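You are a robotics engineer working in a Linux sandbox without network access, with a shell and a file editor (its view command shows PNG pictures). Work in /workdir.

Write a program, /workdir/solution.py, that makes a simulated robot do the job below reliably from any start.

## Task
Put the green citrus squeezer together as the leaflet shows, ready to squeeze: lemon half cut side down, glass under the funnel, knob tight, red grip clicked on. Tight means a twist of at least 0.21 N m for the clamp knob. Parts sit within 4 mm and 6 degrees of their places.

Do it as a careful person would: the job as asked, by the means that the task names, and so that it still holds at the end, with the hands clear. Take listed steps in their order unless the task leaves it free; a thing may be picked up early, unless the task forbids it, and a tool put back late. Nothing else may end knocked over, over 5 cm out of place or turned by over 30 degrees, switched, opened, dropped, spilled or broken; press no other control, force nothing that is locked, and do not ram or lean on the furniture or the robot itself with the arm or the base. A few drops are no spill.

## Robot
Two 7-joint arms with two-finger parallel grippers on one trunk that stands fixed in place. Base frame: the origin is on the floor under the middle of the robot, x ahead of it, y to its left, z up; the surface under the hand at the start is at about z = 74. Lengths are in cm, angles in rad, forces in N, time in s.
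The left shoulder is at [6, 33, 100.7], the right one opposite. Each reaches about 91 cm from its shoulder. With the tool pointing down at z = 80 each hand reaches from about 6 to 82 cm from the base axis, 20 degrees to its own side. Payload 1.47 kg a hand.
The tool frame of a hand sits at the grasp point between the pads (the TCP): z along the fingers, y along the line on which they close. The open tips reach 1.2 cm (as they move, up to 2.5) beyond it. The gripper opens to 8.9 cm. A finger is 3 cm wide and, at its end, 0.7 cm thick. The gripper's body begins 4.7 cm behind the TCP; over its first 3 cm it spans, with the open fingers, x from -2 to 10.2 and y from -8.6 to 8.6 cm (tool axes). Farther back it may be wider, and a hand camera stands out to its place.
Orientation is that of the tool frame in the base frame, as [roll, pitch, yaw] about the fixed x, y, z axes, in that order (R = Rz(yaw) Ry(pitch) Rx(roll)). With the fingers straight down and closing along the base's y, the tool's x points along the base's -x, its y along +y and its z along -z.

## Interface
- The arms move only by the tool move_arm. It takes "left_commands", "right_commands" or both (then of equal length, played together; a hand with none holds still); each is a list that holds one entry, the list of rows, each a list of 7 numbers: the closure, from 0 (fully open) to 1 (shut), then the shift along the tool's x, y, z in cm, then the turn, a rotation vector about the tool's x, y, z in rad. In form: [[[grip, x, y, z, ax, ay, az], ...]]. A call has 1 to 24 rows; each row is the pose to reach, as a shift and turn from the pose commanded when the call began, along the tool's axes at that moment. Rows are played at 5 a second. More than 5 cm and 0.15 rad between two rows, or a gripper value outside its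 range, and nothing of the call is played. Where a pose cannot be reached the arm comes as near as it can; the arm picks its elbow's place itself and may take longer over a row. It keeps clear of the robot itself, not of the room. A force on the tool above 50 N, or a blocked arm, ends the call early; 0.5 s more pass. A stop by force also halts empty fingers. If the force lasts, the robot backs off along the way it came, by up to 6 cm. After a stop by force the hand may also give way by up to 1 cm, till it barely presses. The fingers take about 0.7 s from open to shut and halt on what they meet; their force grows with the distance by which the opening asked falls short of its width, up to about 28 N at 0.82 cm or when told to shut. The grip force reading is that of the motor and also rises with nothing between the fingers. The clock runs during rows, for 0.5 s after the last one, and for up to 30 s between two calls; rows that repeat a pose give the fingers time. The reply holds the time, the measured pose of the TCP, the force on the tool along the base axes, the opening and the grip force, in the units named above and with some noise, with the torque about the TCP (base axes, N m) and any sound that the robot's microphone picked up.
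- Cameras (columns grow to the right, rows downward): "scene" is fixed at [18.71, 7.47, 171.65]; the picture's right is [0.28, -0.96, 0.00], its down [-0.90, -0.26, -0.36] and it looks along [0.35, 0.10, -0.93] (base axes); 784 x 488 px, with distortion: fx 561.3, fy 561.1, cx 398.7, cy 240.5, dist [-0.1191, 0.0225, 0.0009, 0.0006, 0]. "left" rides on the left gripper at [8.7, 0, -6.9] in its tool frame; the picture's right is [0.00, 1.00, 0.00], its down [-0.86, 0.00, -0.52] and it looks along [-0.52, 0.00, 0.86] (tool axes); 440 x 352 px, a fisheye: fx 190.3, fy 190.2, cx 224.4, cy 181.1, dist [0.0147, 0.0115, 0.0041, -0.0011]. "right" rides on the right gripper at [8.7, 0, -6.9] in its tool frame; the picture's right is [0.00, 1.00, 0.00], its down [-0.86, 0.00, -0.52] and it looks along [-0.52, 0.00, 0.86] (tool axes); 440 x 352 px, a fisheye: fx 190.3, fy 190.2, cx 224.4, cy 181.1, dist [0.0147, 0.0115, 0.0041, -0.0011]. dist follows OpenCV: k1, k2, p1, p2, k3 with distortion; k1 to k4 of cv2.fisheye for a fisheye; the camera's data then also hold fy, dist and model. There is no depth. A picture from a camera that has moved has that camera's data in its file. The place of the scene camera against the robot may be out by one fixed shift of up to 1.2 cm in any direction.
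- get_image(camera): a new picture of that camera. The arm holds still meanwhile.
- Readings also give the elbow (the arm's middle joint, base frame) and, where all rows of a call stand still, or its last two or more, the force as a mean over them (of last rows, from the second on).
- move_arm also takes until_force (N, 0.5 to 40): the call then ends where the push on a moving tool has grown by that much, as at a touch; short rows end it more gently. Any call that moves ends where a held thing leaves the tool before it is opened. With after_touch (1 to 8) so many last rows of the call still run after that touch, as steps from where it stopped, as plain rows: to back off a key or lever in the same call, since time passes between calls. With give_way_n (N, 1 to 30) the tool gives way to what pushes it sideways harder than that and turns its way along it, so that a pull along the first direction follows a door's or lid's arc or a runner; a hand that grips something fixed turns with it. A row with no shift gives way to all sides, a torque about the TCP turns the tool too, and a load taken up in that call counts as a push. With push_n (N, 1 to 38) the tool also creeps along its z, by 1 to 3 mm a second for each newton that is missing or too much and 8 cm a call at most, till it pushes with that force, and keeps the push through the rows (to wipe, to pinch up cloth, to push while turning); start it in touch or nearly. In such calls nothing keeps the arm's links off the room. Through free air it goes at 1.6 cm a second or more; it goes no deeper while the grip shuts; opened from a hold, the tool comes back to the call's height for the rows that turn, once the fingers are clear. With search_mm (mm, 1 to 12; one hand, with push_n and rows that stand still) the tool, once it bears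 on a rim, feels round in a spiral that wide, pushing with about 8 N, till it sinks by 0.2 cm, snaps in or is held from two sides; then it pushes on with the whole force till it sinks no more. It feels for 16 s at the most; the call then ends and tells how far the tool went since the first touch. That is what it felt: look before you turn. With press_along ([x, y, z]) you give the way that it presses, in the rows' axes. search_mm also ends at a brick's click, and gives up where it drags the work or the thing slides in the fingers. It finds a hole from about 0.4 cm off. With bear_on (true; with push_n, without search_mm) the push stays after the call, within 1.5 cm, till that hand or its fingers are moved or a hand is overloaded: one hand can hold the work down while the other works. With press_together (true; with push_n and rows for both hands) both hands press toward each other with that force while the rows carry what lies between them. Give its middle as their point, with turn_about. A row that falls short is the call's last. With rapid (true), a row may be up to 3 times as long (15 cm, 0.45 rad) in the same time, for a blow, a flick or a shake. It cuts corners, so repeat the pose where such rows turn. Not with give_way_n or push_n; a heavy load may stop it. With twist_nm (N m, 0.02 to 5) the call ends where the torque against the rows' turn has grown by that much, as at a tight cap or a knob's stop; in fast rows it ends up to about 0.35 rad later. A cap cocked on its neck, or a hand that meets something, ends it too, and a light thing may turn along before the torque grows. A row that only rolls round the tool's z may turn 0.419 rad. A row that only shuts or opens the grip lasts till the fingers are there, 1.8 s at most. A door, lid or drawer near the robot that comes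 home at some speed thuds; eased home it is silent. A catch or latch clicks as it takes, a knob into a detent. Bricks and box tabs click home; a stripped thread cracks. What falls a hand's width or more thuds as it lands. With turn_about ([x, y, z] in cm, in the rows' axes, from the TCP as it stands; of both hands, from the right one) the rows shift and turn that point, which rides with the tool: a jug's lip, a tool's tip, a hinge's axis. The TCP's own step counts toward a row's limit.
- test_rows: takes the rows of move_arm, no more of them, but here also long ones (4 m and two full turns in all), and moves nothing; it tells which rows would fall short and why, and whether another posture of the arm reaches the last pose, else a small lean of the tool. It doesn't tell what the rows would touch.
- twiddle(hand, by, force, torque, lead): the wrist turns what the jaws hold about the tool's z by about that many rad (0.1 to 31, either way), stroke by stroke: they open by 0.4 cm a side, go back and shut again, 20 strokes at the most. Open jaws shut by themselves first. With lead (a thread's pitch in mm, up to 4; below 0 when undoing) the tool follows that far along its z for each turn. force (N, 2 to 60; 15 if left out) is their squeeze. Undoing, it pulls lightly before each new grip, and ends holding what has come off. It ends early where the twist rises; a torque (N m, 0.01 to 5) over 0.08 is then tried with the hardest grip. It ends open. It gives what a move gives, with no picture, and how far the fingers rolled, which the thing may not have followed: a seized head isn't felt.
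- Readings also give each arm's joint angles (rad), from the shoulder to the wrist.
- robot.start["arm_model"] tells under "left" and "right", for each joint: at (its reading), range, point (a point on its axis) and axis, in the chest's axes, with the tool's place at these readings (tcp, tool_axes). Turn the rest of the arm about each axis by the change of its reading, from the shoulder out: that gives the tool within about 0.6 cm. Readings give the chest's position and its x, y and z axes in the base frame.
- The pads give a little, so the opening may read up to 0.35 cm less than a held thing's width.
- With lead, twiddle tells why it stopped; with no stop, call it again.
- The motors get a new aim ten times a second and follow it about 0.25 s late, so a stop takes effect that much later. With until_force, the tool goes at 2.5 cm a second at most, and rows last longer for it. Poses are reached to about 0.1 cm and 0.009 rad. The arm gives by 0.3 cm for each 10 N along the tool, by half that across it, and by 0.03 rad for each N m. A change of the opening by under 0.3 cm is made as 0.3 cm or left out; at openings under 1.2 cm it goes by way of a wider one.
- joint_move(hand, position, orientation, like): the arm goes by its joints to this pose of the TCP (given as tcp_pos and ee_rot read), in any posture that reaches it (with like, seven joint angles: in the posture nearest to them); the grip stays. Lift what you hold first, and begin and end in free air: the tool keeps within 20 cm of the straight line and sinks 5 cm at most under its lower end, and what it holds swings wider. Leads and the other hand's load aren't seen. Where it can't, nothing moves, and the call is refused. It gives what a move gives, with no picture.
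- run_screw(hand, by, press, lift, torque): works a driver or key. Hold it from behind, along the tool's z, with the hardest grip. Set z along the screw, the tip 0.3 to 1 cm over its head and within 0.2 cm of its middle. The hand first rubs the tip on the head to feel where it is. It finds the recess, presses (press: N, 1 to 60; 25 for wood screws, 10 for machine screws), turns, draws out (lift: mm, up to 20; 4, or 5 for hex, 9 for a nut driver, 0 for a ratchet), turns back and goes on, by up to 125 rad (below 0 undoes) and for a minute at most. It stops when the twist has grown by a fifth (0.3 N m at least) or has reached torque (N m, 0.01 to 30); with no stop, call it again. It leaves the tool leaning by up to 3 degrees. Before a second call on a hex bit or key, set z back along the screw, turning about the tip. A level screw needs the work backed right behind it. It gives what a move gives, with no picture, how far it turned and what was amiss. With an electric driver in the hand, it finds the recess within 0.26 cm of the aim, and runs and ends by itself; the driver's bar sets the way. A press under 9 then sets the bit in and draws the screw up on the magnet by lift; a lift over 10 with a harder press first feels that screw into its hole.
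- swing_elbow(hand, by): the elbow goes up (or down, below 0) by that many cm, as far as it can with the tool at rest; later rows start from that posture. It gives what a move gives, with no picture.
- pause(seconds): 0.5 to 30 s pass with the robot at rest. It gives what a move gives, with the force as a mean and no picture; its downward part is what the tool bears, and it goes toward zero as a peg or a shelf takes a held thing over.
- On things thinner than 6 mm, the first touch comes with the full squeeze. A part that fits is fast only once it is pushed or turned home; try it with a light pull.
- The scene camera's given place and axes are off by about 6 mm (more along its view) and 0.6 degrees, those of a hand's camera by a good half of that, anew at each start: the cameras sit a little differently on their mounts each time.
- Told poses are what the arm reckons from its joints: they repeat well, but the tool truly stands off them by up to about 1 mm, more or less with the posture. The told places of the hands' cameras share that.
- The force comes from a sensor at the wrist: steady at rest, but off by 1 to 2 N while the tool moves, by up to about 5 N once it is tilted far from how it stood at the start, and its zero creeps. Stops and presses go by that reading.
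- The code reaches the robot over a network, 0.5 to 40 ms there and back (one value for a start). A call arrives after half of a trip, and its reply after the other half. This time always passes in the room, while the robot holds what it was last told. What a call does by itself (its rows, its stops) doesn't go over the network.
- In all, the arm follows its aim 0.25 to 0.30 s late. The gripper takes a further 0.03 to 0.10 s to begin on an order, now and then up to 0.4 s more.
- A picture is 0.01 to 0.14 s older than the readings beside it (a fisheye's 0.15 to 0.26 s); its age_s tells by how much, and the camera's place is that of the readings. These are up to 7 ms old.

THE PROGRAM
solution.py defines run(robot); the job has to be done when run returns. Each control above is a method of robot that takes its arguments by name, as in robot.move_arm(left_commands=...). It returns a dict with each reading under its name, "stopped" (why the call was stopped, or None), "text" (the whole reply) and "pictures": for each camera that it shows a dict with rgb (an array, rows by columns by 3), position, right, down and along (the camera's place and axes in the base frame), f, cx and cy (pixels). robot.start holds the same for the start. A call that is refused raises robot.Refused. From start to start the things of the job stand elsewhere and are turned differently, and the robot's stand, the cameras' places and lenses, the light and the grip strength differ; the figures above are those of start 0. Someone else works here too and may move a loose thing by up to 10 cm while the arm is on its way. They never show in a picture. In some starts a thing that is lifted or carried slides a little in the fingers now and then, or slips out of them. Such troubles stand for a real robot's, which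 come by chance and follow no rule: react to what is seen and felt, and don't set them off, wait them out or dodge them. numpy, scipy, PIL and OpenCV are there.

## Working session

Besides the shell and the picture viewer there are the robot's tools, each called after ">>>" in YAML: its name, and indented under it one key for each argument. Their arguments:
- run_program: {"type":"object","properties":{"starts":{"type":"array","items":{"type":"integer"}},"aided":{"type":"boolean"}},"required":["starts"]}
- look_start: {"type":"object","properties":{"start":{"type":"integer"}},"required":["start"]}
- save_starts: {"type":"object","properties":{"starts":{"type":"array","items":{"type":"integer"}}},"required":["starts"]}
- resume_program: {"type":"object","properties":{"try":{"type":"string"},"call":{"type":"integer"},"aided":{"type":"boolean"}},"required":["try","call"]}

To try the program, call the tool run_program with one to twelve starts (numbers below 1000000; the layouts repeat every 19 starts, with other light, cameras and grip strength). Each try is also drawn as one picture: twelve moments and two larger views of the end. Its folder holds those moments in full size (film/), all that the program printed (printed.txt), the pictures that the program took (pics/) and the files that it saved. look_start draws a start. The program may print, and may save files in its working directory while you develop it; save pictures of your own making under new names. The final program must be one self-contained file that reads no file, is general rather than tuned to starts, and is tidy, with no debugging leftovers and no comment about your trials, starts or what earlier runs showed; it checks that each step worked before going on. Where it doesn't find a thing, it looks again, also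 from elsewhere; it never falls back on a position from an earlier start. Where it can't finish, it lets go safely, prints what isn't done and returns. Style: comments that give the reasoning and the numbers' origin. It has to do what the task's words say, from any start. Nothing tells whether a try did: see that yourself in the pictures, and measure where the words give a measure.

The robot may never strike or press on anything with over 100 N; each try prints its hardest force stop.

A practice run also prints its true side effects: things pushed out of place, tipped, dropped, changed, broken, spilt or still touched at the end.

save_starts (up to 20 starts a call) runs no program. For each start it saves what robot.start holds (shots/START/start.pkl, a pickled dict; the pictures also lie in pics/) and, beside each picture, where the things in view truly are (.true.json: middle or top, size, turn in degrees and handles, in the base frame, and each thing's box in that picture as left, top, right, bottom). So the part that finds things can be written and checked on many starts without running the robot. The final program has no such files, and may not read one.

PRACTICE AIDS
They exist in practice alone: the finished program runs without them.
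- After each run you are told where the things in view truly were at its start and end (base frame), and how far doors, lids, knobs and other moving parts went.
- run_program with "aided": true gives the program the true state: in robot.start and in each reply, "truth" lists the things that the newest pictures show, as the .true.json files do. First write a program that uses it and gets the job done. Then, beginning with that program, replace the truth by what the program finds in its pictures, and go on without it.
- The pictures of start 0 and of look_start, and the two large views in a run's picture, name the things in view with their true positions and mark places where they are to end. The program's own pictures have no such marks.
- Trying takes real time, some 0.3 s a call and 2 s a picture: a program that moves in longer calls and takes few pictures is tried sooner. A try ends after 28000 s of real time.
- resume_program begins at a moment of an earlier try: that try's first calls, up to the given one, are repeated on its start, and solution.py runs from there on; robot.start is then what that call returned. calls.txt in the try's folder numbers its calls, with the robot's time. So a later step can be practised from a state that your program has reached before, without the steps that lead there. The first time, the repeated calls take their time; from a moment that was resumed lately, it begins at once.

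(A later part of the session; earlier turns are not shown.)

```bash
cd /workdir && cat src/85_watcher.py
```

```text
# ---------------------------------------------------------------- keeping track

class Moved(Stuck):
    """Things aren't where they were thought to be."""

    def __init__(self, things):
        super().__init__(" and ".join(f"the {t.kind}" for t in things) + " not where expected")
        self.things = things


class Watcher(Mover):
    """Finds the things of the job and keeps track of them."""

    def __init__(self, robot):
        super().__init__(robot)
        self.stand = self.others = self.top = None
        self.fitted = []

    def snap(self, name):
        picture = super().snap(name)
        picture.loads = [Thing(t.kind, t.pose, t.carrier) for t in self.things if t.carrier]
        return picture

    def overviews(self, turn=0.0):
        """Four views from above all that stands on the table; between them they show the arms' whole reach."""
        for hand, (x, y, azimuth) in product(HANDS, ((52, 32, -0.7), (56, 6, -1.0))):
            target = np.array([x, y * side(hand), TABLE])
            for picture in self.look(hand, target, 41, self.radial(hand, target) + (azimuth + turn) * side(hand), 0):
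                yield TopView(picture)

    def hand_for(self, point):
        """The hand on that side, unless it is full."""
        hand = HANDS[int(point[1] < 5)]
        return other(hand) if self.load(hand) else hand

    def closer_views(self, points, distance=23, turn=0.0):
        """Two views of each group of these points."""
        points = np.array(points)
        while len(points):
            near = np.linalg.norm(points[:, None, :2] - points[:, :2], axis=2) < 15
            group = near[near.sum(1).argmax()]
            target = np.r_[(points[group].min(0) + points[group].max(0))[:2] / 2, TABLE + 1]
            points, hand = points[~group], self.hand_for(target)
            for azimuth in (0.5 + turn, 1.8 + turn):
                for picture in self.look(hand, target, distance, self.radial(hand, target) + azimuth * side(hand), 0):
                    yield TopView(picture)

    def survey(self):
        """Find stand and leaflet from above, learn on the stand how the cameras sit, then find the parts."""
        for hand in HANDS:
            self.line(hand, shifted(self.tool(hand), max(0, CLEAR_HEIGHT + 4 - self.tool(hand)[2, 3]) * EZ))
        for turn in (0.0, 0.0, 1.6, -1.2):
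            try:
                overviews, closer = self.find_landmarks(turn), self.learn_mounts()
                views = [TopView(view.picture) for view in overviews] + closer  # laid out anew with the true mounts
                break
            except Stuck as trouble:
                self.note("TROUBLE", str(trouble))
                self.rise()
        else:
            raise Stuck("the stand wasn't found")
        for leaflet in (t for t in self.things if t.kind == "leaflet"):
            measure(on_table(leaflet, 0.7, 0.02), [v.picture for v in views], [self.stand])
        self.things += self.find([kind for kind, _, _ in STEPS], views)
        self.see_clutter(views)
        self.top = table_top(views)

    def rise(self):
        """Take the hands up over everything, feeling their way, as what stands near them isn't known."""
        for hand in HANDS:
            if self.tool(hand)[2, 3] < CLEAR_HEIGHT - 1:
                self.feel(hand, (CLEAR_HEIGHT - self.tool(hand)[2, 3]) * unit(EZ - 0.3 * self.tool(hand)[:3, 2]), force=6)

    def find_landmarks(self, turn):
        unseen = Shape(1, 3).block(rectangle(30, 100, -50, 70), 0, 25, weight=0)
        self.things = [Thing("other", pose((0, 0, TABLE)), shape=unseen)]
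        for hand in HANDS:
            self.park(hand, afresh=True)
        views = list(self.overviews(turn))
        self.stand, leaflet = views and find_stand(views), views and find_leaflet(views)
        if not self.stand or not leaflet:
            raise Stuck("stand and leaflet aren't both in sight")
        for view in views:
            self.expect_stand(view.picture)
        self.things, self.others = [self.stand, leaflet], None
        self.wall = leaflet.pose[0, 3] + 17  # its strut needs that much table behind it
        self.see_clutter(views)
        return views

    def expect_stand(self, picture):
        """Before the mounts are known a picture may show the stand 1.5 cm off; beyond that it has been moved."""
        stand = Thing("stand", self.stand.pose)
        if measure(on_table(stand, 0.8, 0.04), [picture], []) < 0.3 and support(stand, [picture], [])[1] > 60:
            raise Moved([self.stand])

    @property
    def known(self):
        return [t for t in self.things if t is not self.others]

    def see_clutter(self, views):
        self.things, self.others = self.known, clutter(views, self.known)
        self.things.append(self.others)

    def learn_mounts(self):
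        """Each camera looks at the stand from four sides."""
        pictures, target = [], apply(self.stand.pose, (2.5, 0, 9))
        for hand, (azimuth, tilt) in product(HANDS[::-1], ((-1.5, 0), (-0.5, 0.5), (0.5, 0.1), (1.5, 0.5))):
            for picture in self.look(hand, target, 25, self.radial(hand, target) + azimuth * side(hand), tilt, 2.5):
                self.expect_stand(picture)
                pictures.append(picture)
        for camera in self.cameras.values():
            camera.fix = np.eye(4)
        calibrate([on_table(self.stand, 1, 0.05)] + [open_fingers(hand) for hand in HANDS], pictures, [self.stand],
                  list(self.cameras.values()), 0.6)
        agreeing = [p.camera.name for p in pictures if support(self.stand, [p], [])[0] > 0.42]
        self.note("calibrated", np.array([support(self.stand, [p], [])[0] for p in pictures]))
        if len(agreeing) < len(pictures) or min(map(agreeing.count, HANDS)) < 2:
            raise Stuck("the views of the stand don't agree")
        return [TopView(picture) for picture in pictures]

    def find(self, kinds, views):
        """Find parts in the views; go closer where they show a find dimly, or a spot that may be a missing part."""
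        visited = [np.zeros(3)]
        for _ in range(4):
            found = find_parts(kinds, views, self.known)
            places = [part.middle for part in found]
            if len(found) < len(kinds):
                places += [spot.middle for spot in spots(views, self.known + found) if spot.radius < 12]
            places = [p for p in places if sorted(v.worth(p, v.seen) for v in views)[-1] < 4.5
                      and np.linalg.norm(p - visited, axis=1).min() > 6]
            if not places:
                break
            views += self.closer_views(places)
            visited += places
        for part in found:
            if part.kind == "grip":
                face_grip(part, [v.picture for v in views], self.known + found)
        return found

    def search(self, lost):
        """Find things anew: round where they were, then all over the table, then once more from other sides."""
        if self.stand in lost:
            self.search_stand()
        lost = [t for t in lost if t is not self.stand]
        self.things = [t for t in self.things if t not in lost]
        places, views = [t.middle for t in lost], []
        for more in (self.closer_views(places, 30), self.overviews(), self.closer_views(places, 25, -1.6),
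                     self.overviews(1.6)):
            views += more if lost else ()
            for found in self.find([t.kind for t in lost], views) if lost and views else ():
                thing = min((t for t in lost if t.kind == found.kind), key=lambda t: np.linalg.norm(t.middle - found.middle))
                thing.pose = found.pose
                lost.remove(thing)
                self.things.append(thing)
                skin = self.others.shape.skin
                self.others.shape.skin = skin[np.linalg.norm((skin - thing.middle)[:, :2], axis=1) > thing.shape.ball[1] + 1]
        if lost:
            raise Stuck(f"the {lost[0].kind} is nowhere to be seen")

    def search_stand(self):
        self.rise()
        reach = Shape(1, 2).lathe([(11, 0), (11, 24)], weight=0)  # all that the column may now stand in
        self.things.append(Thing("other", self.stand.pose, shape=reach))
        try:
            for turn in (0.0, -1.6, 1.2):
                views = list(self.closer_views([self.stand.middle], 41, turn))
                stand = find_stand(views)
                if stand:
                    measure(on_table(stand, 0.3, 0.02), [v.picture for v in views], [])
                    return self.move_stand(stand.pose)
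        finally:
            self.things.pop()
        raise Stuck("the stand is nowhere to be seen")

    def move_stand(self, to):
        change = to @ inv(self.stand.pose)
        for thing in [self.stand] + self.fitted:
            thing.pose = change @ thing.pose

    def check_stand(self, pictures):
        """Follow the stand where it has been nudged; a change under 1 mm is no more than one picture's error."""
        kept, doubt = self.stand.pose, Unknown(self.stand, (0.3, 0.3, 0.02, 0, 0, 0.03), pose(self.stand.pose[:3, 3]))
        score = measure(doubt, pictures, self.things)
        outline = support(self.stand, pictures, self.things)[1]
        seen, self.stand.pose = self.stand.pose, kept
        self.note("stand", score, outline, doubt.x[[0, 1, 5]])
        if outline > 60 and score < 0.3:
            raise Moved([self.stand])
        if outline > 60 and max(np.linalg.norm(doubt.x[:2]), 6 * abs(doubt.x[5])) > 0.12:
            self.move_stand(seen)

    def check_loose(self, picture, but):
        """Anything loose near the hand that the picture should show, and doesn't, may now stand in its way."""
        gone = []
        for thing in self.known:
            near = np.linalg.norm((thing.middle - but.middle)[:2]) < 22
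            if near and thing not in self.fitted + [but] and thing.kind != "leaflet":
                score, outline = support(thing, [picture], self.things, 1.5)
                self.note("  near", thing.kind, score, outline)
                gone += [thing] * bool(outline > 40 and score < 0.2)
        if gone:
            raise Moved(gone)

    def note(self, *what):
        pass

    def inspect(self, thing, distance=20):
        """Pictures of a fitted part from two sides, taken by the hand that is free and nearer."""
        target = thing.middle
        hands = sorted(HANDS, key=lambda h: (bool(self.load(h)), np.linalg.norm(self.tool(h)[:3, 3] - target)))
        pictures = []
        for hand, azimuth in product(hands, (-0.8, 0.8)):
            if len(pictures) < 2:
                pictures += self.look(hand, target, distance, self.radial(hand, target) + azimuth * side(hand), 0.5)
        return pictures
```

```bash
cd /workdir && cat src/10_geom.py src/20_shape.py src/30_parts.py
```

```text
from functools import cached_property, lru_cache
from itertools import islice, product

import cv2
import numpy as np
from scipy import ndimage
from scipy.optimize import linear_sum_assignment
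from scipy.spatial import cKDTree
from scipy.spatial.transform import Rotation

TABLE = 74.0  # height of the work top, from the task's description
HANDS = ("left", "right")
EX, EY, EZ = np.eye(3)


# ---------------------------------------------------------------- geometry
# A pose is a 4 x 4 matrix; lengths are in cm and angles in rad throughout.

def unit(v):
    v = np.asarray(v, float)
    return v / (np.linalg.norm(v, axis=-1, keepdims=True) + 1e-12)


def pose(at=(0, 0, 0), turn=(0, 0, 0)):
    """Pose from a place and a rotation vector or matrix."""
    T = np.eye(4)
    turn = np.array(turn, float)
    T[:3, :3] = turn if turn.ndim == 2 else cv2.Rodrigues(turn)[0]
    T[:3, 3] = at
    return T


def yawed(angle, at=(0, 0, 0)):
    return pose(at, EZ * angle)


def inv(T):
    return pose(-T[:3, :3].T @ T[:3, 3], T[:3, :3].T)


def apply(T, points):
    return np.asarray(points, float) @ T[:3, :3].T + T[:3, 3]


def shifted(T, by):
    """The pose moved along the axes of the frame that it is given in."""
    return pose(T[:3, 3] + by, T[:3, :3])


def rotvec(R):
    return Rotation.from_matrix(R).as_rotvec()


def yaw_of(T):
    return np.arctan2(T[1, 0], T[0, 0])


def heading(angle):
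    return np.array([np.cos(angle), np.sin(angle), 0.0])


def wrap(angle, period=2 * np.pi):
    return (angle + period / 2) % period - period / 2


def angle_between(a, b):
    return np.arccos(np.clip(unit(a) @ unit(b), -1, 1))


def swing(a, b):
    """Rotation vector of the shortest turn that takes direction a to b."""
    return unit(np.cross(a, b)) * angle_between(a, b)


def turned_about(T, point, turn):
    return pose(point, turn) @ pose(-np.asarray(point, float)) @ T


# ---------------------------------------------------------------- shapes
# A shape is a set of outlines that show as edges in a picture, convex solids
# that tell which of them are hidden from a given eye, and points on its skin
# that the arm has to keep clear of.

EDGE_STEP = 0.22  # about four pixels in a close-up
SKIN_STEP = 0.45  # finer than a fingertip is thick


def frustum_planes(r0, z0, r1, z1, sides=24):
    a = np.arange(sides) * 2 * np.pi / sides
    slope = (r1 - r0) / (z1 - z0)
    side = np.c_[np.cos(a), np.sin(a), np.full(sides, -slope), np.full(sides, r0 - slope * z0)]
    return side / np.hypot(1, slope)


def prism_planes(outline):
    p = np.asarray(outline, float)
    d = unit(np.roll(p, -1, 0) - p)
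    n = np.c_[d[:, 1], -d[:, 0]]
    return np.c_[n, np.zeros(len(p)), (n * p).sum(1)]


def capped(planes, z0, z1):
    return np.vstack([planes, [0, 0, -1, -z0], [0, 0, 1, z1]])


def rectangle(x0, x1, y0, y1):
    return [(x0, y0), (x1, y0), (x1, y1), (x0, y1)]


def square(half):
    return rectangle(-half, half, -half, half)


def polygon(radius, corners, phase=0.0):
    return [tuple(radius * heading(phase + k * 2 * np.pi / corners)[:2]) for k in range(corners)]


def ray_span(planes, points, rays, shrink):
    """Where each ray (0 at its point, 1 at the eye) enters and leaves a convex solid."""
    room = planes[:, 3] - shrink - points @ planes[:, :3].T
    rate = rays @ planes[:, :3].T
    rate = np.where(np.abs(rate) < 1e-9, 1e-9, rate)
    t = room / rate
    return np.where(rate < 0, t, -9).max(1), np.where(rate > 0, t, 9).min(1)


class Shape:
    def __init__(self, step=EDGE_STEP, skin_step=SKIN_STEP):
        self.step, self.skin_step = step, skin_step
        self.points, self.tangents, self.weights = np.zeros((0, 3)), np.zeros((0, 3)), np.zeros(0)
        self.smooth, self.solids, self.skin = [], [], np.zeros((0, 3))
        self.frame = np.eye(4)

    def at(self, frame):
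        """What is added from here on is given in this frame."""
        self.frame = frame
        return self

    def _edge(self, points, tangents, weight):
        self.points = np.vstack([self.points, apply(self.frame, points)])
        self.tangents = np.vstack([self.tangents, unit(tangents) @ self.frame[:3, :3].T])
        self.weights = np.r_[self.weights, np.full(len(points), weight)]
        return self

    def circle(self, r, z, weight=1.0):
        n = max(12, int(2 * np.pi * r / self.step))
        c, s = np.cos(np.arange(n) * 2 * np.pi / n), np.sin(np.arange(n) * 2 * np.pi / n)
        return self._edge(np.c_[r * c, r * s, np.full(n, z)], np.c_[-s, c, np.zeros(n)], weight)

    def line(self, a, b, weight=1.0, trim=0.0):
        a, b = np.array(a, float), np.array(b, float)
        a, b = a + trim * unit(b - a), b - trim * unit(b - a)
        n = max(1, int(np.linalg.norm(b - a) / self.step))
        return self._edge(a + (b - a) * (np.arange(n)[:, None] + 0.5) / n, np.tile(b - a, (n, 1)), weight)

    def loop(self, outline, z, weight=1.0, trim=0.0):
        for a, b in zip(outline, list(outline[1:]) + [outline[0]]):
            self.line((*a, z), (*b, z), weight, trim)
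        return self

    def solid(self, planes, bore=None):
        def placed(p):
            n = p[:, :3] @ self.frame[:3, :3].T
            return np.c_[n, p[:, 3] + n @ self.frame[:3, 3]]
        self.solids.append((placed(planes), None if bore is None else placed(bore)))
        return self

    def _spaced(self, a, b):
        return np.linspace(a, b, 2 + int(np.linalg.norm(np.subtract(b, a)) / self.skin_step))

    def lathe(self, profile, bore=None, weight=1.0, opaque=True):
        """A convex body of revolution from (radius, z) pairs, rising; it shows its silhouette."""
        rows, planes, rings = [], [], [(profile[-1][0] / 2, profile[-1][1])] if bore is None else []
        for (r0, z0), (r1, z1) in zip(profile, profile[1:]):
            length = np.hypot(r1 - r0, z1 - z0)
            n = max(1, int(length / self.step))
            for f in (np.arange(n) + 0.5) / n:
                rows.append((r0 + f * (r1 - r0), z0 + f * (z1 - z0), (z1 - z0) / length, (r0 - r1) / length))
            planes.append(frustum_planes(r0, z0, r1, z1, 24 if max(r0, r1) > 1.3 else 12))
            rings.extend(self._spaced((r0, z0), (r1, z1)))
        for r, z in rings:
            a = self._spaced(0, 2 * np.pi * r)[1:] / r
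            self.skin = np.vstack([self.skin, apply(self.frame, np.c_[r * np.cos(a), r * np.sin(a), 0 * a + z])])
        if weight:
            self.smooth.append((self.frame, np.array(rows), weight))
        return self.solid(capped(np.vstack(planes), profile[0][1], profile[-1][1]), bore) if opaque else self

    def block(self, outline, z0, z1, bore=None, weight=1.0, trim=0.3, inset=0.0):
        """A prism; its upright edges are drawn in by inset where they are rounded."""
        corners = np.array(outline, float)
        if weight:
            self.loop(outline, z1, weight, trim).loop(outline, z0, weight / 2, trim)
            for p in corners - inset * np.sign(corners - corners.mean(0)):
                self.line((*p, z0), (*p, z1), weight / 2, trim)
        sides = prism_planes(outline)
        wall = np.vstack([self._spaced(a, b)[1:] for a, b in zip(corners, np.roll(corners, -1, 0))])
        (x0, y0), (x1, y1) = corners.min(0), corners.max(0)
        top = np.array([(x, y, z1) for x in self._spaced(x0, x1) for y in self._spaced(y0, y1)])
        skin = [top[(top @ sides[:, :3].T < sides[:, 3]).all(1)]]
        skin += [np.c_[wall, np.full(len(wall), z)] for z in self._spaced(z0, z1)]
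        self.skin = np.vstack([self.skin, apply(self.frame, np.vstack(skin))])
        return self.solid(capped(sides, z0, z1), bore)

    @cached_property
    def ball(self):
        """Middle and radius of a ball that holds the shape."""
        points = np.vstack([self.skin, self.points])
        middle = (points.min(0) + points.max(0)) / 2
        return middle, np.linalg.norm(points - middle, axis=1).max()

    @cached_property
    def beads(self):
        """A few skin points, about 1.2 cm apart, that stand for the shape while it is carried."""
        return self.skin[np.unique(np.round(self.skin / 1.2), axis=0, return_index=True)[1]]

    def hides(self, points, eye, shrink=0.04):
        """Which points the solids hide; a shrink below 0 makes the solids fatter."""
        middle, radius = self.ball
        rays = eye - points
        t = np.clip(((middle - points) * rays).sum(1) / (rays * rays).sum(1), 0, 1)
        near = np.flatnonzero(np.linalg.norm(points + t[:, None] * rays - middle, axis=1) < radius + 0.5)
        hidden = np.zeros(len(points), bool)
        for planes, bore in self.solids if len(near) else ():
            t0, t1 = ray_span(planes, points[near], rays[near], shrink)
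            t0, t1 = np.maximum(t0, 0), np.minimum(t1, 1)
            hit = t0 < t1
            if bore is not None:
                b0, b1 = ray_span(bore, points[near], rays[near], -shrink)
                hit &= ~((b0 <= t0) & (b1 >= t1))
            hidden[near[hit]] = True
        return hidden

    def outline(self, eye):
        """Points, tangents and weights of the edges that an eye (in the shape's frame) sees."""
        P, T, W = [self.points], [self.tangents], [self.weights]
        for frame, rows, weight in self.smooth:
            e = apply(inv(frame), eye)
            r, z, nr, nz = rows.T
            cos = (r * nr + (z - e[2]) * nz) / (np.hypot(e[0], e[1]) * nr + 1e-9)
            ok = np.abs(cos) < 0.995
            for side in (-1, 1):
                a = np.arctan2(e[1], e[0]) + side * np.arccos(np.clip(cos, -1, 1))
                p = np.c_[r * np.cos(a), r * np.sin(a), z]
                t = unit(np.cross(np.c_[nr * np.cos(a), nr * np.sin(a), nz], p - e))
                P.append(apply(frame, p))
                T.append(t @ frame[:3, :3].T)
                W.append(weight * ok)
        P, T, W = np.vstack(P), np.vstack(T), np.concatenate(W)
        keep = (W > 0) & ~self.hides(P, eye)
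        return P[keep], T[keep], W[keep]


# ---------------------------------------------------------------- the kit
# Sizes were measured on the parts with the hand cameras. Each part's frame has
# its origin at the bottom of its mating axis and z the way it points when
# fitted. The stand's frame is at the foot of the column, x toward the dish.

CUP_AXIS = 6.25  # from the column to the axis that dish, glass, funnel and lemon share
SHOULDER = 22.2  # where the square column ends and the threaded stud begins
STUD_TOP = 23.8
SOCKET = pose((3.86, 3.0, 7.31), EY * np.radians(-20))  # mouth of the lever socket, in the head's frame
ROD_STUB, ROD_COLLAR, ROD_LENGTH = 3.15, 4.95, 11.8  # ends of the short stub, the hex collar and the shaft
GRIP_LENGTH = 5.8
ROD_DEPTH = 2.1  # how far the rod goes into its socket
GRIP_DEPTH = 2.55  # how far the red grip goes over the rod


def base_shape():
    side = [(-2.9, 3.82), (-2.23, 4.99), (-1.21, 5.6), (8.91, 6.32), (10.52, 5.74), (11.64, 4.73), (12.37, 3.28)]
    plate = [(x, -y) for x, y in side] + side[::-1]
    s = Shape(0.3).block(plate, 0.3, 1.33, weight=0).loop(plate, 1.33).loop(plate, 0.3)
    return s.circle(2.07, 1.41, 0.5).circle(1.46, 4.72, 0.5).lathe([(2.05, 1.35), (1.42, 4.75)])


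def stand_shape():
    s = base_shape()
    s.block(square(0.74), 4.7, SHOULDER - 0.2, weight=0).loop(square(0.76), SHOULDER - 0.18, trim=0.1)
    for corner in square(0.72):
        s.line((*corner, 5.5), (*corner, SHOULDER - 0.3))
    s.lathe([(0.38, SHOULDER), (0.38, STUD_TOP - 0.06)]).circle(0.37, STUD_TOP - 0.06)
    return s.at(pose((CUP_AXIS, 0, 0))).circle(3.14, 1.41, 0.5)


def dish_shape():
    s = Shape().circle(2.96, 1.3).circle(2.66, 0.28).circle(2.7, 0, 0.3)
    return s.lathe([(2.7, 0), (2.96, 1.3)], capped(frustum_planes(2.64, 0.25, 2.9, 1.3), 0.25, 2), 0.5)


def glass_shape():
    return Shape().circle(2.6, 5.62).circle(2.03, 0, 0.5).lathe([(1.97, 0), (2.6, 5.62)], opaque=False)


def sleeve_shape():
    s = Shape().circle(1.43, 4.74).circle(1.4, 0.05).circle(1.13, 4.85, 0.3)
    return s.lathe([(1.4, 0), (1.42, 4.76)])


def bracket_shape():
    s = Shape().block(square(1.35), 0, 1.8, prism_planes(square(0.88)), inset=0.06).loop(square(0.88), 1.8, 1.5, 0.15)
    s.block(rectangle(1.35, 2.5, -1, 1), 0, 1.8, weight=0)
    s.at(pose((CUP_AXIS, 0, 0))).circle(3.86, 1.82).circle(3.86, 0, 0.5).circle(3.32, 1.75).circle(3.29, 0, 0.5)
    return s.lathe([(3.86, 0), (3.86, 1.82)], frustum_planes(3.29, 0, 3.34, 1.82))


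def funnel_shape():
    s = Shape().circle(3.49, 4.36).circle(2.9, 2.49).circle(1.1, 0.89)
    s.lathe([(1.25, 0), (1.25, 0.8)], frustum_planes(1.2, 0, 1.2, 1), 0)
    s.lathe([(1.25, 0.8), (3.02, 2.2)], frustum_planes(1.1, 0.85, 2.92, 2.35), 0)
    return s.lathe([(3.02, 2.2), (3.5, 4.38)], frustum_planes(2.95, 2.2, 3.2, 4.38), 0.3)


def strainer_shape():
    s = Shape().circle(3.06, 1.58).circle(2.9, 1.68).circle(2.9, 0.27).circle(3.07, 0.04, 0.3)
    return s.lathe([(3.04, 0), (3.08, 1.6)], capped(frustum_planes(2.92, 0.26, 2.9, 1.68), 0.26, 2), 0.5)


def lemon_shape():
    dome = [(2.46 * np.cos(a), 2.9 * np.sin(a)) for a in np.linspace(0, 1.2, 8)]
    return Shape(0.1).circle(2.44, 0, 0.5).lathe(dome + [(0.15, 3.25)])


def head_shape():
    s = Shape().block(square(1.35), 0, 6.0, prism_planes(square(0.87)), inset=0.06).loop(square(0.87), 6.0, 2, 0.15)
    s.block(rectangle(1.35, 3.74, -0.62, 0.62), 2.7, 5.68)
    s.block(rectangle(3.74, 7.6, -1.24, 1.24), 2.4, 5.9, inset=0.08)
    s.at(pose((6.2, 0, 0))).circle(0.595, 8.1).lathe([(0.595, 5.9), (0.595, 8.1)])
    s.circle(2.98, 0).lathe([(2.98, 0), (2.7, 0.8), (2.0, 1.6), (1.0, 2.1)], weight=0)
    s.at(pose((5.01, 0, 4.08), EX * -np.pi / 2)).circle(1.17, 4.06).lathe([(1.17, 1.3), (1.17, 4.06)])
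    s.at(SOCKET).circle(0.9, 0).circle(0.52, -0.08, 2)
    return s.lathe([(0.9, -2.2), (0.9, 0)], frustum_planes(0.55, -2, 0.55, 0))


def knob_shape():
    return Shape(0.15).block(polygon(1.6, 8, np.pi / 8), 0.06, 1.9, trim=0.1)


def rod_shape():
    s = Shape().circle(0.49, 0, 2).lathe([(0.49, 0), (0.49, ROD_STUB)])
    s.block(polygon(0.86, 6, np.pi / 6), ROD_STUB, ROD_COLLAR, trim=0.05)
    return s.lathe([(0.49, ROD_COLLAR), (0.49, ROD_LENGTH - 0.05)]).circle(0.49, ROD_LENGTH - 0.05, 2)


def grip_shape():
    s = Shape().circle(1.19, 0.03, 2).circle(1.12, GRIP_LENGTH - 0.03, 2)
    return s.lathe([(1.2, 0), (1.2, GRIP_LENGTH)])


def leaflet_shape():
    """A board on its lower front edge, leaning back along x."""
    s = Shape(0.8, 1.0).at(pose(turn=EY * np.radians(22)))
    corners = [(0, -21, 0), (0, 21, 0), (0, 21, 28.5), (0, -21, 28.5)]
    for a, b in zip(corners, corners[1:] + corners[:1]):
        s.line(a, b)
    s.block(rectangle(0, 0.4, -21, 21), 0, 28.5, weight=0)
    s.skin = s.skin * (1, 1.04, 1.02) - 0.8 * EX  # it is light and less well measured than the parts
    return s


SHAPES = dict(leaflet=leaflet_shape(), stand=stand_shape(), dish=dish_shape(), glass=glass_shape(), sleeve=sleeve_shape(),
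              bracket=bracket_shape(), funnel=funnel_shape(), strainer=strainer_shape(), lemon=lemon_shape(),
              head=head_shape(), knob=knob_shape(), rod=rod_shape(), grip=grip_shape())

# The leaflet's steps 2 to 13: each part, what it is lined up with, and its place in that one's frame.
# The heights are the sums of the parts below.
STEPS = [("dish", "stand", pose((CUP_AXIS, 0, 1.4))), ("glass", "stand", pose((CUP_AXIS, 0, 1.65))),
         ("sleeve", "stand", pose((0, 0, 4.8))), ("bracket", "stand", pose((0, 0, 9.6))),
         ("funnel", "stand", pose((CUP_AXIS, 0, 8.05))), ("strainer", "stand", pose((CUP_AXIS, 0, 11.7))),
         ("lemon", "stand", pose((CUP_AXIS, 0, 12.0))), ("sleeve", "stand", pose((0, 0, 11.4))),
         ("head", "stand", pose((0, 0, 16.2))), ("knob", "stand", pose((0, 0, SHOULDER))),
         ("rod", "head", SOCKET @ pose((0, 0, -ROD_DEPTH))), ("grip", "rod", pose((0, 0, ROD_LENGTH - GRIP_DEPTH)))]

# How a part lies on the table, before its own shift and turn. The rod rests on
# a flat of its collar and on its long end, so its stub points 2 degrees up.
LYING = dict(rod=pose((0, 0, 0.75), EY * np.radians(92)) @ pose((0, 0, -4.0)),
             grip=pose((0, 0, 1.2), EY * np.pi / 2) @ pose((0, 0, -GRIP_LENGTH / 2)))


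# What shows against the table: each part's colour, and its silhouette where that isn't its whole shape.
PAINT = dict(stand="green", glass="clear", sleeve="black", knob="black", lemon="yellow", grip="red")
SILHOUETTES = dict(SHAPES, stand=base_shape(), glass=Shape().lathe([(1.97, 0), (2.6, 5.62)]))
ROUND_KINDS = ("dish", "glass", "sleeve", "funnel", "strainer", "lemon")


def resting(kind, x, y, yaw):
    return yawed(yaw, (x, y, TABLE)) @ LYING.get(kind, np.eye(4))


class Thing:
    """A shape somewhere: its pose is in the base frame, or in the tool frame of the hand that carries it."""

    def __init__(self, kind, at, carrier=None, shape=None):
        self.kind, self.pose, self.carrier = kind, at, carrier
        self.shape = shape or SHAPES[kind]

    @property
    def middle(self):
        return apply(self.pose, self.shape.ball[0])


# ---------------------------------------------------------------- the gripper
# Sizes from the task's description and from a look with the other hand's camera.

FULL_GAP = 8.88
FINGER_HALF_WIDTH = 1.55
CAMERA_MOUNT = pose((8.65, 0, -6.94), unit([[0, 1, 0], [-0.856, 0, -0.517], [-0.517, 0, 0.856]]).T)


def tip_reach(gap):
    """How far the tips stand beyond the TCP: they swing on 5.5 cm links, 1.2 cm when open, 2.5 cm at most."""
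    return np.sqrt(5.5 ** 2 - (gap / 2 - 0.9) ** 2) - 3.0


def pointing(azimuth, tilt):
    """Tool axes with the fingers down, leaning by tilt toward the azimuth; at tilt > 0 the camera is on the low side."""
    return (yawed(azimuth) @ pose(turn=np.diag([-1.0, 1, -1])) @ pose(turn=EY * -tilt))[:3, :3]


@lru_cache(None)
def hand_balls(gap):
    """Rows of x, y, z and radius in the tool frame: exact at the fingers, 3 mm too large elsewhere."""
    g, tip, balls = gap / 2, tip_reach(gap), []
    for s in (-1, 1):
        balls += [(x, s * (g + 0.33), tip - z, 0.33) for x in (-1.25, -0.4, 0.4, 1.25) for z in (0.3, 1.0)]
        balls += [(x, s * (g + 0.7), tip - z, 0.7) for x in (-0.9, 0, 0.9) for z in (2.1, 3.2)]
        balls += [(x, s * (g + 1.0), tip - 4.7, 1.2) for x in (-0.6, 0.6)]
        balls += [(0, s * (3.3 + 0.4 * gap), tip - 6, 1.3), (0, s * (5 + 0.33 * gap), tip - 7.6, 1.3)]
        balls += [(0, s * 2.8, -7.3, 2.8), (0, s * 2.1, -10, 3.5), (0, s * 1.1, -13, 4.1)]
    balls += [(x, y, -6, 1.4) for x in (-1.2, 1.2) for y in (-4, -2, 0, 2, 4)]
    balls += [(0, 0, z, 4.3) for z in (-17, -21, -26)]
    balls += [(-4.4, y, z, 1.85) for y in (-1.6, 0, 1.6) for z in (-9.2, -11.1)]  # the box opposite the camera
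    balls += [(9.2, 0, -8.3, 2.4), (6.8, 0, -10.3, 1.1), (5, 0, -11.6, 1.1)]  # the camera and its stalk
    return np.array(balls)


@lru_cache(None)
def hand_shape(gap):
    """The hand as it hides things, and the fingers' outline against the table as its own camera sees it."""
    g, tip, w, s = gap / 2, tip_reach(gap), FINGER_HALF_WIDTH, Shape(0.15, 2.0)
    for k in (-1, 1):
        s.line((w - 0.11, k * (g + 0.25), tip - 0.1), (w - 0.11, k * (g + 0.55), tip - 0.1), 3)
        s.line((w, k * (g + 0.69), tip - 0.3), (w, k * (g + 0.69), tip - 1.3))
        if gap > 3:
            s.line((1.15, k * g, tip - 0.2), (-1.15, k * g, tip - 0.2))
            s.line((-1.45, k * g, tip - 0.6), (-1.45, k * g, tip - 2.6))
        s.block(rectangle(-w, w, *sorted((k * g, k * (g + 0.66)))), tip - 4, tip, weight=0)
        s.block(rectangle(-1.1, 1.1, *sorted((k * g, k * (g + 1.4)))), tip - 4, tip - 1.4, weight=0)
        s.block(rectangle(-1.6, 1.6, *sorted((k * g, k * (g + 2.0)))), tip - 7, tip - 3.8, weight=0)
        s.block(rectangle(-1.2, 1.2, *sorted((k * 2.0, k * (6 + 0.3 * gap)))), -9, tip - 5, weight=0)
    s.block(rectangle(-2.6, 2.6, -5.2, 5.2), -15, -4.7, weight=0)
    return s
```

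```bash
cd /workdir && cat src/40_vision.py src/55_grasps.py
```

```text
# ---------------------------------------------------------------- seeing
# A thing is measured by laying its outline over pictures and moving it until
# the outline sits on the pictures' edges.

class Camera:
    def __init__(self, name):
        self.name = name
        self.fix = np.eye(4)  # where the camera truly sits, seen from its told pose


class Picture:
    def __init__(self, data, camera, tools, gaps, arms):
        self.camera, self.data, self.gaps, self.arms = camera, data, dict(gaps), arms
        axes = np.array([data["right"], data["down"], data["along"]]).T
        self.told = pose(data["position"], Rotation.from_matrix(axes).as_matrix())
        self.tools = dict(tools)
        if camera.name in HANDS:
            self.tools[camera.name] = self.told @ inv(CAMERA_MOUNT)
        self.rgb, self.loads = np.asarray(data["rgb"]), []
        self.fisheye = data.get("model") == "fisheye"

    @property
    def frame(self):
        return self.told @ self.camera.fix

    @cached_property
    def slopes(self):
        """The smoothed picture and its change per pixel along the columns and the rows."""
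        smooth = cv2.GaussianBlur(self.rgb.astype(np.float32), (0, 0), 0.6)
        return smooth, cv2.Scharr(smooth, -1, 1, 0) / 32, cv2.Scharr(smooth, -1, 0, 1) / 32

    def pixels(self, c):
        """Pixels of points given in the camera's own axes."""
        d, k = self.data, self.data["dist"]
        if self.fisheye:
            r = np.hypot(c[..., 0], c[..., 1]) + 1e-9
            t = np.arctan2(r, c[..., 2])
            scale = t * np.polyval([k[3], k[2], k[1], k[0], 1], np.minimum(t * t, 2)) / r
            x, y = c[..., 0] * scale, c[..., 1] * scale
        else:
            depth = np.maximum(c[..., 2], 1e-3)
            u, v = c[..., 0] / depth, c[..., 1] / depth
            r2 = np.minimum(u * u + v * v, 1.5)
            scale = np.polyval([k[4], k[1], k[0], 1], r2)
            x = u * scale + 2 * k[2] * u * v + k[3] * (r2 + 2 * u * u)
            y = v * scale + k[2] * (r2 + 2 * v * v) + 2 * k[3] * u * v
        return np.stack([d["f"] * x + d["cx"], d.get("fy", d["f"]) * y + d["cy"]], -1)

    def project(self, points):
        return self.pixels(apply(inv(self.frame), points))

    def inside(self, uv, border=3):
        rows, columns = self.rgb.shape[:2]
        ok = (np.abs(uv - (columns / 2, rows / 2)) < (columns / 2 - border, rows / 2 - border)).all(-1)
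        if self.fisheye:  # the lens lights a circle only
            ok &= np.linalg.norm(uv - (self.data["cx"], self.data["cy"]), axis=-1) < 1.12 * self.data["f"] - border
        return ok

    def placed(self, thing):
        return thing.pose if thing.carrier is None else self.tools[thing.carrier] @ thing.pose

    def hidden(self, points, things=(), fingers=True):
        """Which points (base frame) lie behind other things or behind the robot."""
        eye = self.frame[:3, 3]
        covers = [(t.shape, self.placed(t)) for t in things]
        if fingers:
            covers += [(hand_shape(round(self.gaps[h], 1)), self.tools[h]) for h in HANDS]
        out = np.zeros(len(points), bool)
        for shape, at in covers:
            back = inv(at)
            out |= shape.hides(apply(back, points), apply(back, eye), -0.06)
        balls = [self.arms[h] for h in HANDS if h != self.camera.name]
        for middle, radius in ((b[:3], b[3]) for b in np.vstack(balls) if b[3] > 2):
            rays = eye - points
            t = np.clip(((middle - points) * rays).sum(1) / (rays * rays).sum(1), 0, 1)
            out |= np.linalg.norm(points + t[:, None] * rays - middle, axis=1) < radius
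        return out

    def sample(self, image, uv):
        uv = uv.astype(np.float32)
        return cv2.remap(image, uv[..., 0], uv[..., 1], cv2.INTER_LINEAR, borderMode=cv2.BORDER_REPLICATE)

    def edges_across(self, uv, normals, reach):
        """Edges met along each normal: offsets in half pixels, their quality (0 to 1) and their exact offsets."""
        steps = np.arange(-np.ceil(reach) - 2, np.ceil(reach) + 2.1, 0.5)
        tangents = np.c_[-normals[:, 1], normals[:, 0]]
        line = uv[:, None] + steps[:, None] * normals[:, None]
        smooth, dx, dy = (sum(self.sample(image, line + k * tangents[:, None]) for k in (-1.3, 0, 1.3)) / 3
                          for image in self.slopes)
        nx, ny = normals.T[:, :, None, None]
        across, along = np.linalg.norm(dx * nx + dy * ny, axis=2), np.linalg.norm(dy * nx - dx * ny, axis=2)
        before, after = np.roll(across, 1, 1), np.roll(across, -1, 1)
        peak = (across > before) & (across >= after)
        peak[:, [0, -1]] = False
        # An edge counts by its contrast over the grain, by running the right way,
        # and less beside a stronger one, where sharpening draws a false edge.
        quality = across ** 2 / (across ** 2 + (1.5 + 0.015 * smooth.mean(2)) ** 2)
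        quality *= (across ** 2 / (across ** 2 + along ** 2 + 1e-6)) ** 2
        quality *= np.sqrt(across / (ndimage.maximum_filter1d(across, 11, axis=1) + 1e-6))
        exact = steps + 0.25 * np.clip((before - after) / (before - 2 * across + after - 1e-6), -2, 2)
        return steps, quality * peak, exact


class Sighting:
    """The visible outline of one thing in one picture, and how it moves with the thing and the camera."""

    def __init__(self, thing, picture, others):
        self.thing, self.picture = thing, picture
        at = picture.placed(thing)
        points, tangents, weights = thing.shape.outline(apply(inv(at), picture.frame[:3, 3]))
        world = apply(at, points)
        uv = picture.project(world)
        run = (picture.project(world + 0.01 * tangents @ at[:3, :3].T) - uv) / 0.01
        keep = picture.inside(uv) & ~picture.hidden(world, [t for t in others if t is not thing], thing.kind != "hand")
        self.points, self.uv = points[keep], uv[keep]
        self.normals = unit(np.c_[-run[keep, 1], run[keep, 0]])
        # Points that crowd within two pixels of each other share their evidence.
        self.weights = weights[keep] * np.minimum(1, np.linalg.norm(run[keep], axis=1) * thing.shape.step / 2)

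    def linearised(self, pivot):
        """Pixels now, and their change along the normals with a small move of the thing (about pivot) and the camera."""
        picture, thing = self.picture, self.thing
        view = inv(picture.frame) @ picture.placed(thing) @ inv(thing.pose) @ pivot
        local = apply(inv(pivot) @ thing.pose, self.points)
        c = apply(view, local)
        uv = picture.pixels(c)
        rate = np.stack([((picture.pixels(c + 1e-3 * e) - uv) * self.normals).sum(1) / 1e-3 for e in np.eye(3)], 1)
        turned = rate @ view[:3, :3]
        return uv, np.c_[turned, np.cross(local, turned)], -np.c_[rate, np.cross(c, rate)]


class Unknown:
    """A thing whose pose is in doubt by sigma (three shifts, three turns) along the axes of pivot."""

    def __init__(self, thing, sigma, pivot=None):
        self.thing, self.start = thing, thing.pose.copy()
        self.sigma = np.maximum(np.array(sigma, float), 1e-5)
        self.pivot = pose(thing.middle) if pivot is None else pivot
        self.x = np.zeros(6)

    def move(self, by):
        self.x = self.x + by
        self.thing.pose = self.pivot @ pose(self.x[:3], self.x[3:]) @ inv(self.pivot) @ self.start

    @property
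    def moved_pivot(self):
        return self.pivot @ pose(self.x[:3])


def sightings(thing, pictures, others):
    found = [Sighting(thing, picture, others) for picture in pictures
             if thing.kind != "hand" or picture.camera.name == thing.carrier]
    return [s for s in found if len(s.points) >= 6]


def support(thing, pictures, others, tolerance=0.8):
    """The share of the visible outline that lies on edges, and how much outline is visible."""
    hit = total = 0.0
    for s in sightings(thing, pictures, others):
        _, quality, exact = s.picture.edges_across(s.uv, s.normals, 2)
        hit += s.weights @ (quality * np.exp(-0.5 * (exact / tolerance) ** 2)).max(1)
        total += s.weights.sum()
    return hit / (total + 1e-6), total


def hunt(unknown, pictures, others, scale=1.0):
    """Try many poses within the doubt and take the one whose outline meets most edges."""
    sigma, tables = unknown.sigma * scale, []
    for s in sightings(unknown.thing, pictures, others):
        every = slice(None, None, 1 + len(s.points) // 160)
        rate = s.linearised(unknown.moved_pivot)[1][every]
        reach = min(24.0, 2 + 2.2 * np.linalg.norm(rate * sigma, axis=1).max())
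        steps, quality, _ = s.picture.edges_across(s.uv[every], s.normals[every], reach)
        tables.append((rate, steps, quality * (s.weights[every] * every.step)[:, None], reach))
    if not tables:
        return
    draws = np.random.default_rng(0).normal(size=(700, 6))
    draws[0] = 0
    seeds = np.zeros((1, 6))
    for spread in (1.1, 0.4, 0.15):
        trials = (seeds[:, None] + draws[:700 // len(seeds)] * sigma * spread).reshape(-1, 6)
        score = np.zeros(len(trials))
        for rate, steps, quality, reach in tables:
            blur = 2 * max(0.7, reach * spread / 12)  # in half pixels
            kernel = np.exp(-0.5 * (np.arange(-int(3 * blur), int(3 * blur) + 1) / blur) ** 2)
            near = ndimage.grey_dilation(np.log(quality + 1e-6), structure=np.log(kernel)[None], mode="nearest")
            index = np.clip(np.rint((trials @ rate.T - steps[0]) * 2).astype(int), 0, len(steps) - 1)
            score += np.exp(near)[np.arange(len(rate)), index].sum(1)
        score *= 1 - 0.004 * (((trials + unknown.x) / unknown.sigma) ** 2).sum(1)
        seeds = trials[np.argsort(-score)[:7]]
    unknown.move(seeds[0])


def nearest_edges(sighting, uv, width):
    """Offsets to the edges that lie within about width pixels of the outline, and how much each counts."""
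    _, quality, exact = sighting.picture.edges_across(uv, sighting.normals, 2 * width)
    liking = quality * np.exp(-0.5 * (exact / width) ** 2)
    return exact[np.arange(len(uv)), liking.argmax(1)], sighting.weights * liking.max(1)


def own_fit(sighting, uv, width):
    """Offsets to where the outline was found in this picture alone; far-off finds count less."""
    offset = ((sighting.uv - uv) * sighting.normals).sum(1)
    return offset, sighting.weights / (1 + np.mean(offset ** 2) / width ** 2) ** 2


def adjust(unknowns, cameras, seen, match, width):
    """One least-squares step for several things at once and for the cameras' mounts; returns their covariance."""
    # The mounts are off by about 4 mm (more along the view) and 0.35 degrees; the scene camera's twice that.
    doubts = [u.sigma for u in unknowns]
    doubts += [np.array([0.3, 0.3, 0.5, 0.007, 0.007, 0.007]) * (2.5 if c.name == "scene" else 1) for c in cameras]
    state = [u.x for u in unknowns] + [np.r_[c.fix[:3, 3], rotvec(c.fix[:3, :3])] for c in cameras]
    normal = np.diag(np.concatenate(doubts) ** -2.0)
    pull = -normal @ np.concatenate(state)
    for i, s in seen:
        uv, rate, by_camera = s.linearised(unknowns[i].moved_pivot)
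        offset, weight = match(s, uv, width)
        columns = np.arange(6 * i, 6 * i + 6)
        if s.picture.camera in cameras:
            j = 6 * (len(unknowns) + cameras.index(s.picture.camera))
            columns, rate = np.r_[columns, j:j + 6], np.c_[rate, by_camera]
        normal[np.ix_(columns, columns)] += rate.T @ (rate * weight[:, None])
        pull[columns] += rate.T @ (weight * offset)
    step = np.linalg.solve(normal, pull).reshape(-1, 6)
    for u, by in zip(unknowns, step):
        u.move(by)
    for camera, by in zip(cameras, step[len(unknowns):]):
        camera.fix = camera.fix @ pose(by[:3], by[3:])
    return np.linalg.inv(normal)


def polish(unknowns, pictures, others, cameras=(), widths=(1.6, 1.1, 0.8, 0.7)):
    for k, width in enumerate(widths):
        if k % 2 == 0:
            seen = [(i, s) for i, u in enumerate(unknowns) for s in sightings(u.thing, pictures, others)]
        covariance = adjust(unknowns, cameras, seen, nearest_edges, width)
    return covariance


def calibrate(unknowns, pictures, others, cameras, doubt):
    """Find each outline in each picture by itself, then move things and mounts until all the finds agree."""
    seen = []
    for (i, u), picture in product(enumerate(unknowns), pictures):
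        kept = u.thing.pose
        free = Unknown(u.thing, (doubt, doubt, doubt, 0.015, 0.015, 0.03))
        if sightings(u.thing, [picture], others) and measure(free, [picture], others) > 0.4:
            seen += [(i, s) for s in sightings(u.thing, [picture], others)]
        u.thing.pose = kept
    for width in (12, 6, 3, 2, 1.2, 0.8):
        adjust(unknowns, cameras, seen, own_fit, width)
    polish(unknowns, pictures, others, cameras, (1.3, 1.1, 0.9, 0.8, 0.7, 0.7))


def measure(unknown, pictures, others):
    """Find a thing within its doubt; returns the support for the pose that it then has."""
    hunt(unknown, pictures, others)
    hunt(unknown, pictures, others, 0.3)
    polish([unknown], pictures, others)
    return support(unknown.thing, pictures, others)[0]


def on_table(thing, shift, turn):
    """The doubt of a thing that rests on the table: the told heights are good to about 1 mm."""
    spins = thing.kind in ROUND_KINDS and abs(thing.pose[2, 2]) > 0.9
    return Unknown(thing, (shift, shift, 0.04, 0, 0, 0 if spins else turn))



def open_fingers(hand):
    """The open fingers as a landmark: they tie a camera's mount to its tool."""
    fingers = Thing("hand", np.eye(4), hand, hand_shape(round(FULL_GAP, 1)))
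    return Unknown(fingers, (0.04, 0.02, 0.04, 0, 0, 0), np.eye(4))


# ---------------------------------------------------------------- grasps

class Grasp:
    """A tool pose in a part's frame, the part's width there, the jaws' spare opening, and how little it is liked."""

    def __init__(self, at, width, spare, cost):
        self.at, self.width, self.cost = at, width, cost
        self.opening = min(FULL_GAP, width + spare)


def pinches(width, low, tilts, spare=1.8, azimuths=(0,), centre=(0, 0), cost=0.0, best=0):
    """Grasps across an upright part, leaning by each of tilts (degrees), with the lowest finger corner at height low."""
    found = []
    for azimuth, degrees in product(azimuths, tilts):
        tilt = np.radians(degrees)
        R = pointing(azimuth, tilt)
        # A leaning finger is set forward, so that its low corner comes near the part's axis.
        tip = np.r_[centre, low + FINGER_HALF_WIDTH * abs(np.sin(tilt))] + heading(azimuth) * 0.8 * np.sin(tilt)
        found.append(Grasp(pose(tip - R[:, 2] * tip_reach(width), R), width, spare, cost + abs(degrees - best) / 30))
    return found


def lying_pinches(kind, width, along, low, tilts, spare):
    """Grasps across a part that lies on the table, at a distance along its own axis."""
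    centre = apply(LYING[kind], (0, 0, along))[:2]
    found = pinches(width, low, tilts, spare, (0, np.pi), centre)
    for grasp in found:
        grasp.at = inv(LYING[kind]) @ grasp.at
    return found


SLIGHT = (-24, -12, 0, 8, 16, 24, 32, 40)
BOTH = (0, np.pi)
ROD_HOLD = 7.6  # on the long end; a rod that lies the other way round has its collar there
# Parts that go down the column are held so far from the side that the palm passes it:
# at 38 degrees with the camera on the low side, at 58 with the camera on the high side.
# The widths are those that the jaws read.
GRASPS = dict(
    dish=pinches(5.94, 0.35, SLIGHT, 2.2),
    glass=pinches(5.12, 3.7, SLIGHT, 2.2),
    sleeve=pinches(2.87, 1.9, (38, 42, 48, 0), best=38) + pinches(2.87, 1.9, (-58, -64), best=-58, cost=0.5),
    bracket=pinches(2.7, 0.15, (37, 40, 0, -24), azimuths=BOTH, best=37)
    + pinches(2.7, 0.15, (-58,), azimuths=BOTH, best=-58, cost=0.5),
    funnel=pinches(7.02, 3.6, SLIGHT[:-1], 1.8),
    strainer=pinches(6.23, 0.75, SLIGHT[:-1], 2.0),
    lemon=pinches(4.8, 0.5, SLIGHT, 2.2),
    head=pinches(2.7, 3.0, (-36, -24, -12, 0, 12, 24, 36), 1.4, BOTH),
    knob=pinches(3.07, 0.45, (0, 12, 24, 36), 2.0),
    rod=lying_pinches("rod", 1.0, ROD_HOLD, 0.12, (-36, -24, -12, 0, 12, 24, 36), 2.2),
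    grip=lying_pinches("grip", 2.37, 3.4, 0.3, (-36, -24, -12, 0, 12, 24, 36), 2.0))


def rod_skew(angle):
    """The turn of the lying rod about the upright through the place where it is held."""
    lying = LYING["rod"]
    return inv(lying) @ turned_about(lying, apply(lying, (0, 0, ROD_HOLD)), EZ * angle)


# The turns that leave a part as it was, where it lies (each with the wider opening that it needs) and on its seat.
# A rod too far off to be taken square is taken askew: it swings into line as the jaws shut.
ROUND = [yawed(k * np.pi / 12) for k in range(24)]
PICK_TURNS = dict(bracket=[(np.eye(4), 0)], head=[(np.eye(4), 0)], grip=[(np.eye(4), 0)],
                  knob=[(turn, 0) for turn in ROUND[::3]],
                  rod=[(rod_skew(a), 4 * abs(a)) for a in (0, -0.4, 0.4, -0.75, 0.75)])
SEAT_TURNS = dict(bracket=ROUND[:1], head=ROUND[:1])

# How far above its seat a part is when it begins to mate, and when the fingers can take it no farther:
# they don't fit into the strainer beside the lemon, and the knob stops on the first thread.
LEAD_IN = dict(dish=0.3, glass=1.3, funnel=3.4, strainer=0.8, lemon=1.5, knob=STUD_TOP - SHOULDER,
               rod=ROD_DEPTH, grip=GRIP_DEPTH)
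STOP_SHORT = dict(lemon=1.1, strainer=0.1, knob=0.7, grip=0.2)
HOVER = 6.5  # from this far back the open fingers clear the part that they are to take


class Step:
    def __init__(self, part, host, place):
        self.part, self.host, self.place = part, host, place
        self.lead = LEAD_IN.get(part.kind, STUD_TOP - place[2, 3])
        self.short = STOP_SHORT.get(part.kind, 0.0)
        self.turns = SEAT_TURNS.get(part.kind, ROUND)

    @property
    def seat(self):
        return self.host.pose @ self.place

    def tool_at(self, height, turn, hold):
        """The tool's pose with the part this far above its seat; hold is the tool's pose in the part's frame."""
        return self.seat @ turn @ pose((0, 0, height)) @ hold

    def stops(self, turn, hold):
        """Tool poses with the part in, let go of, half-way in and over its seat."""
        inserted = self.tool_at(self.short, turn, hold)
        return [inserted, backed(inserted, 3)] + [self.tool_at(f * (self.lead + 1.5), turn, hold) for f in (0.5, 1)]


def backed(T, by):
    return T @ pose((0, 0, -by))


def ease(arm, rest, stops, room, gap):
    """Cost of having the tool at each row's poses in turn: 0 with room to spare, inf where it can't be done."""
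    stops = np.array(stops)
    cost = np.full(len(stops), np.inf)
    alive = np.flatnonzero(np.linalg.norm(apply_each(stops[:, 0], (0, 0, -15)) - arm.shoulder, axis=1) < 84)
    if not len(alive):
        return cost
    Q, error = arm.solve(stops[alive, 0], rest)
    total = np.zeros(len(alive))
    for k in range(stops.shape[1]):
        if k:
            Q, error = arm.track(Q, stops[alive, k], 5)
        slack = arm.room(Q)
        keep = (error < 0.08) & (slack > 0.08)
        alive, Q, total, slack = alive[keep], Q[keep], total[keep], slack[keep]
        if not len(alive):
            return cost
        clear = room.clearance(*arm.balls(Q, gap))
        here = 3 * (1 - np.minimum(slack / 0.6, 1)) ** 2 + 3 * (1 - np.minimum(clear / 1.2, 1)) ** 2
        total = np.maximum(total, here + 0.04 * ((Q - rest)[:, :6] ** 2).sum(1))
        alive, Q, total = alive[clear > 0.05], Q[clear > 0.05], total[clear > 0.05]
        if not len(alive):
            return cost
    cost[alive] = total
    return cost


def apply_each(poses, point):
    return poses[:, :3, :3] @ np.array(point, float) + poses[:, :3, 3]


def pick_stops(tool):
    return [tool, backed(tool, HOVER), shifted(tool, 4 * EZ)]
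```

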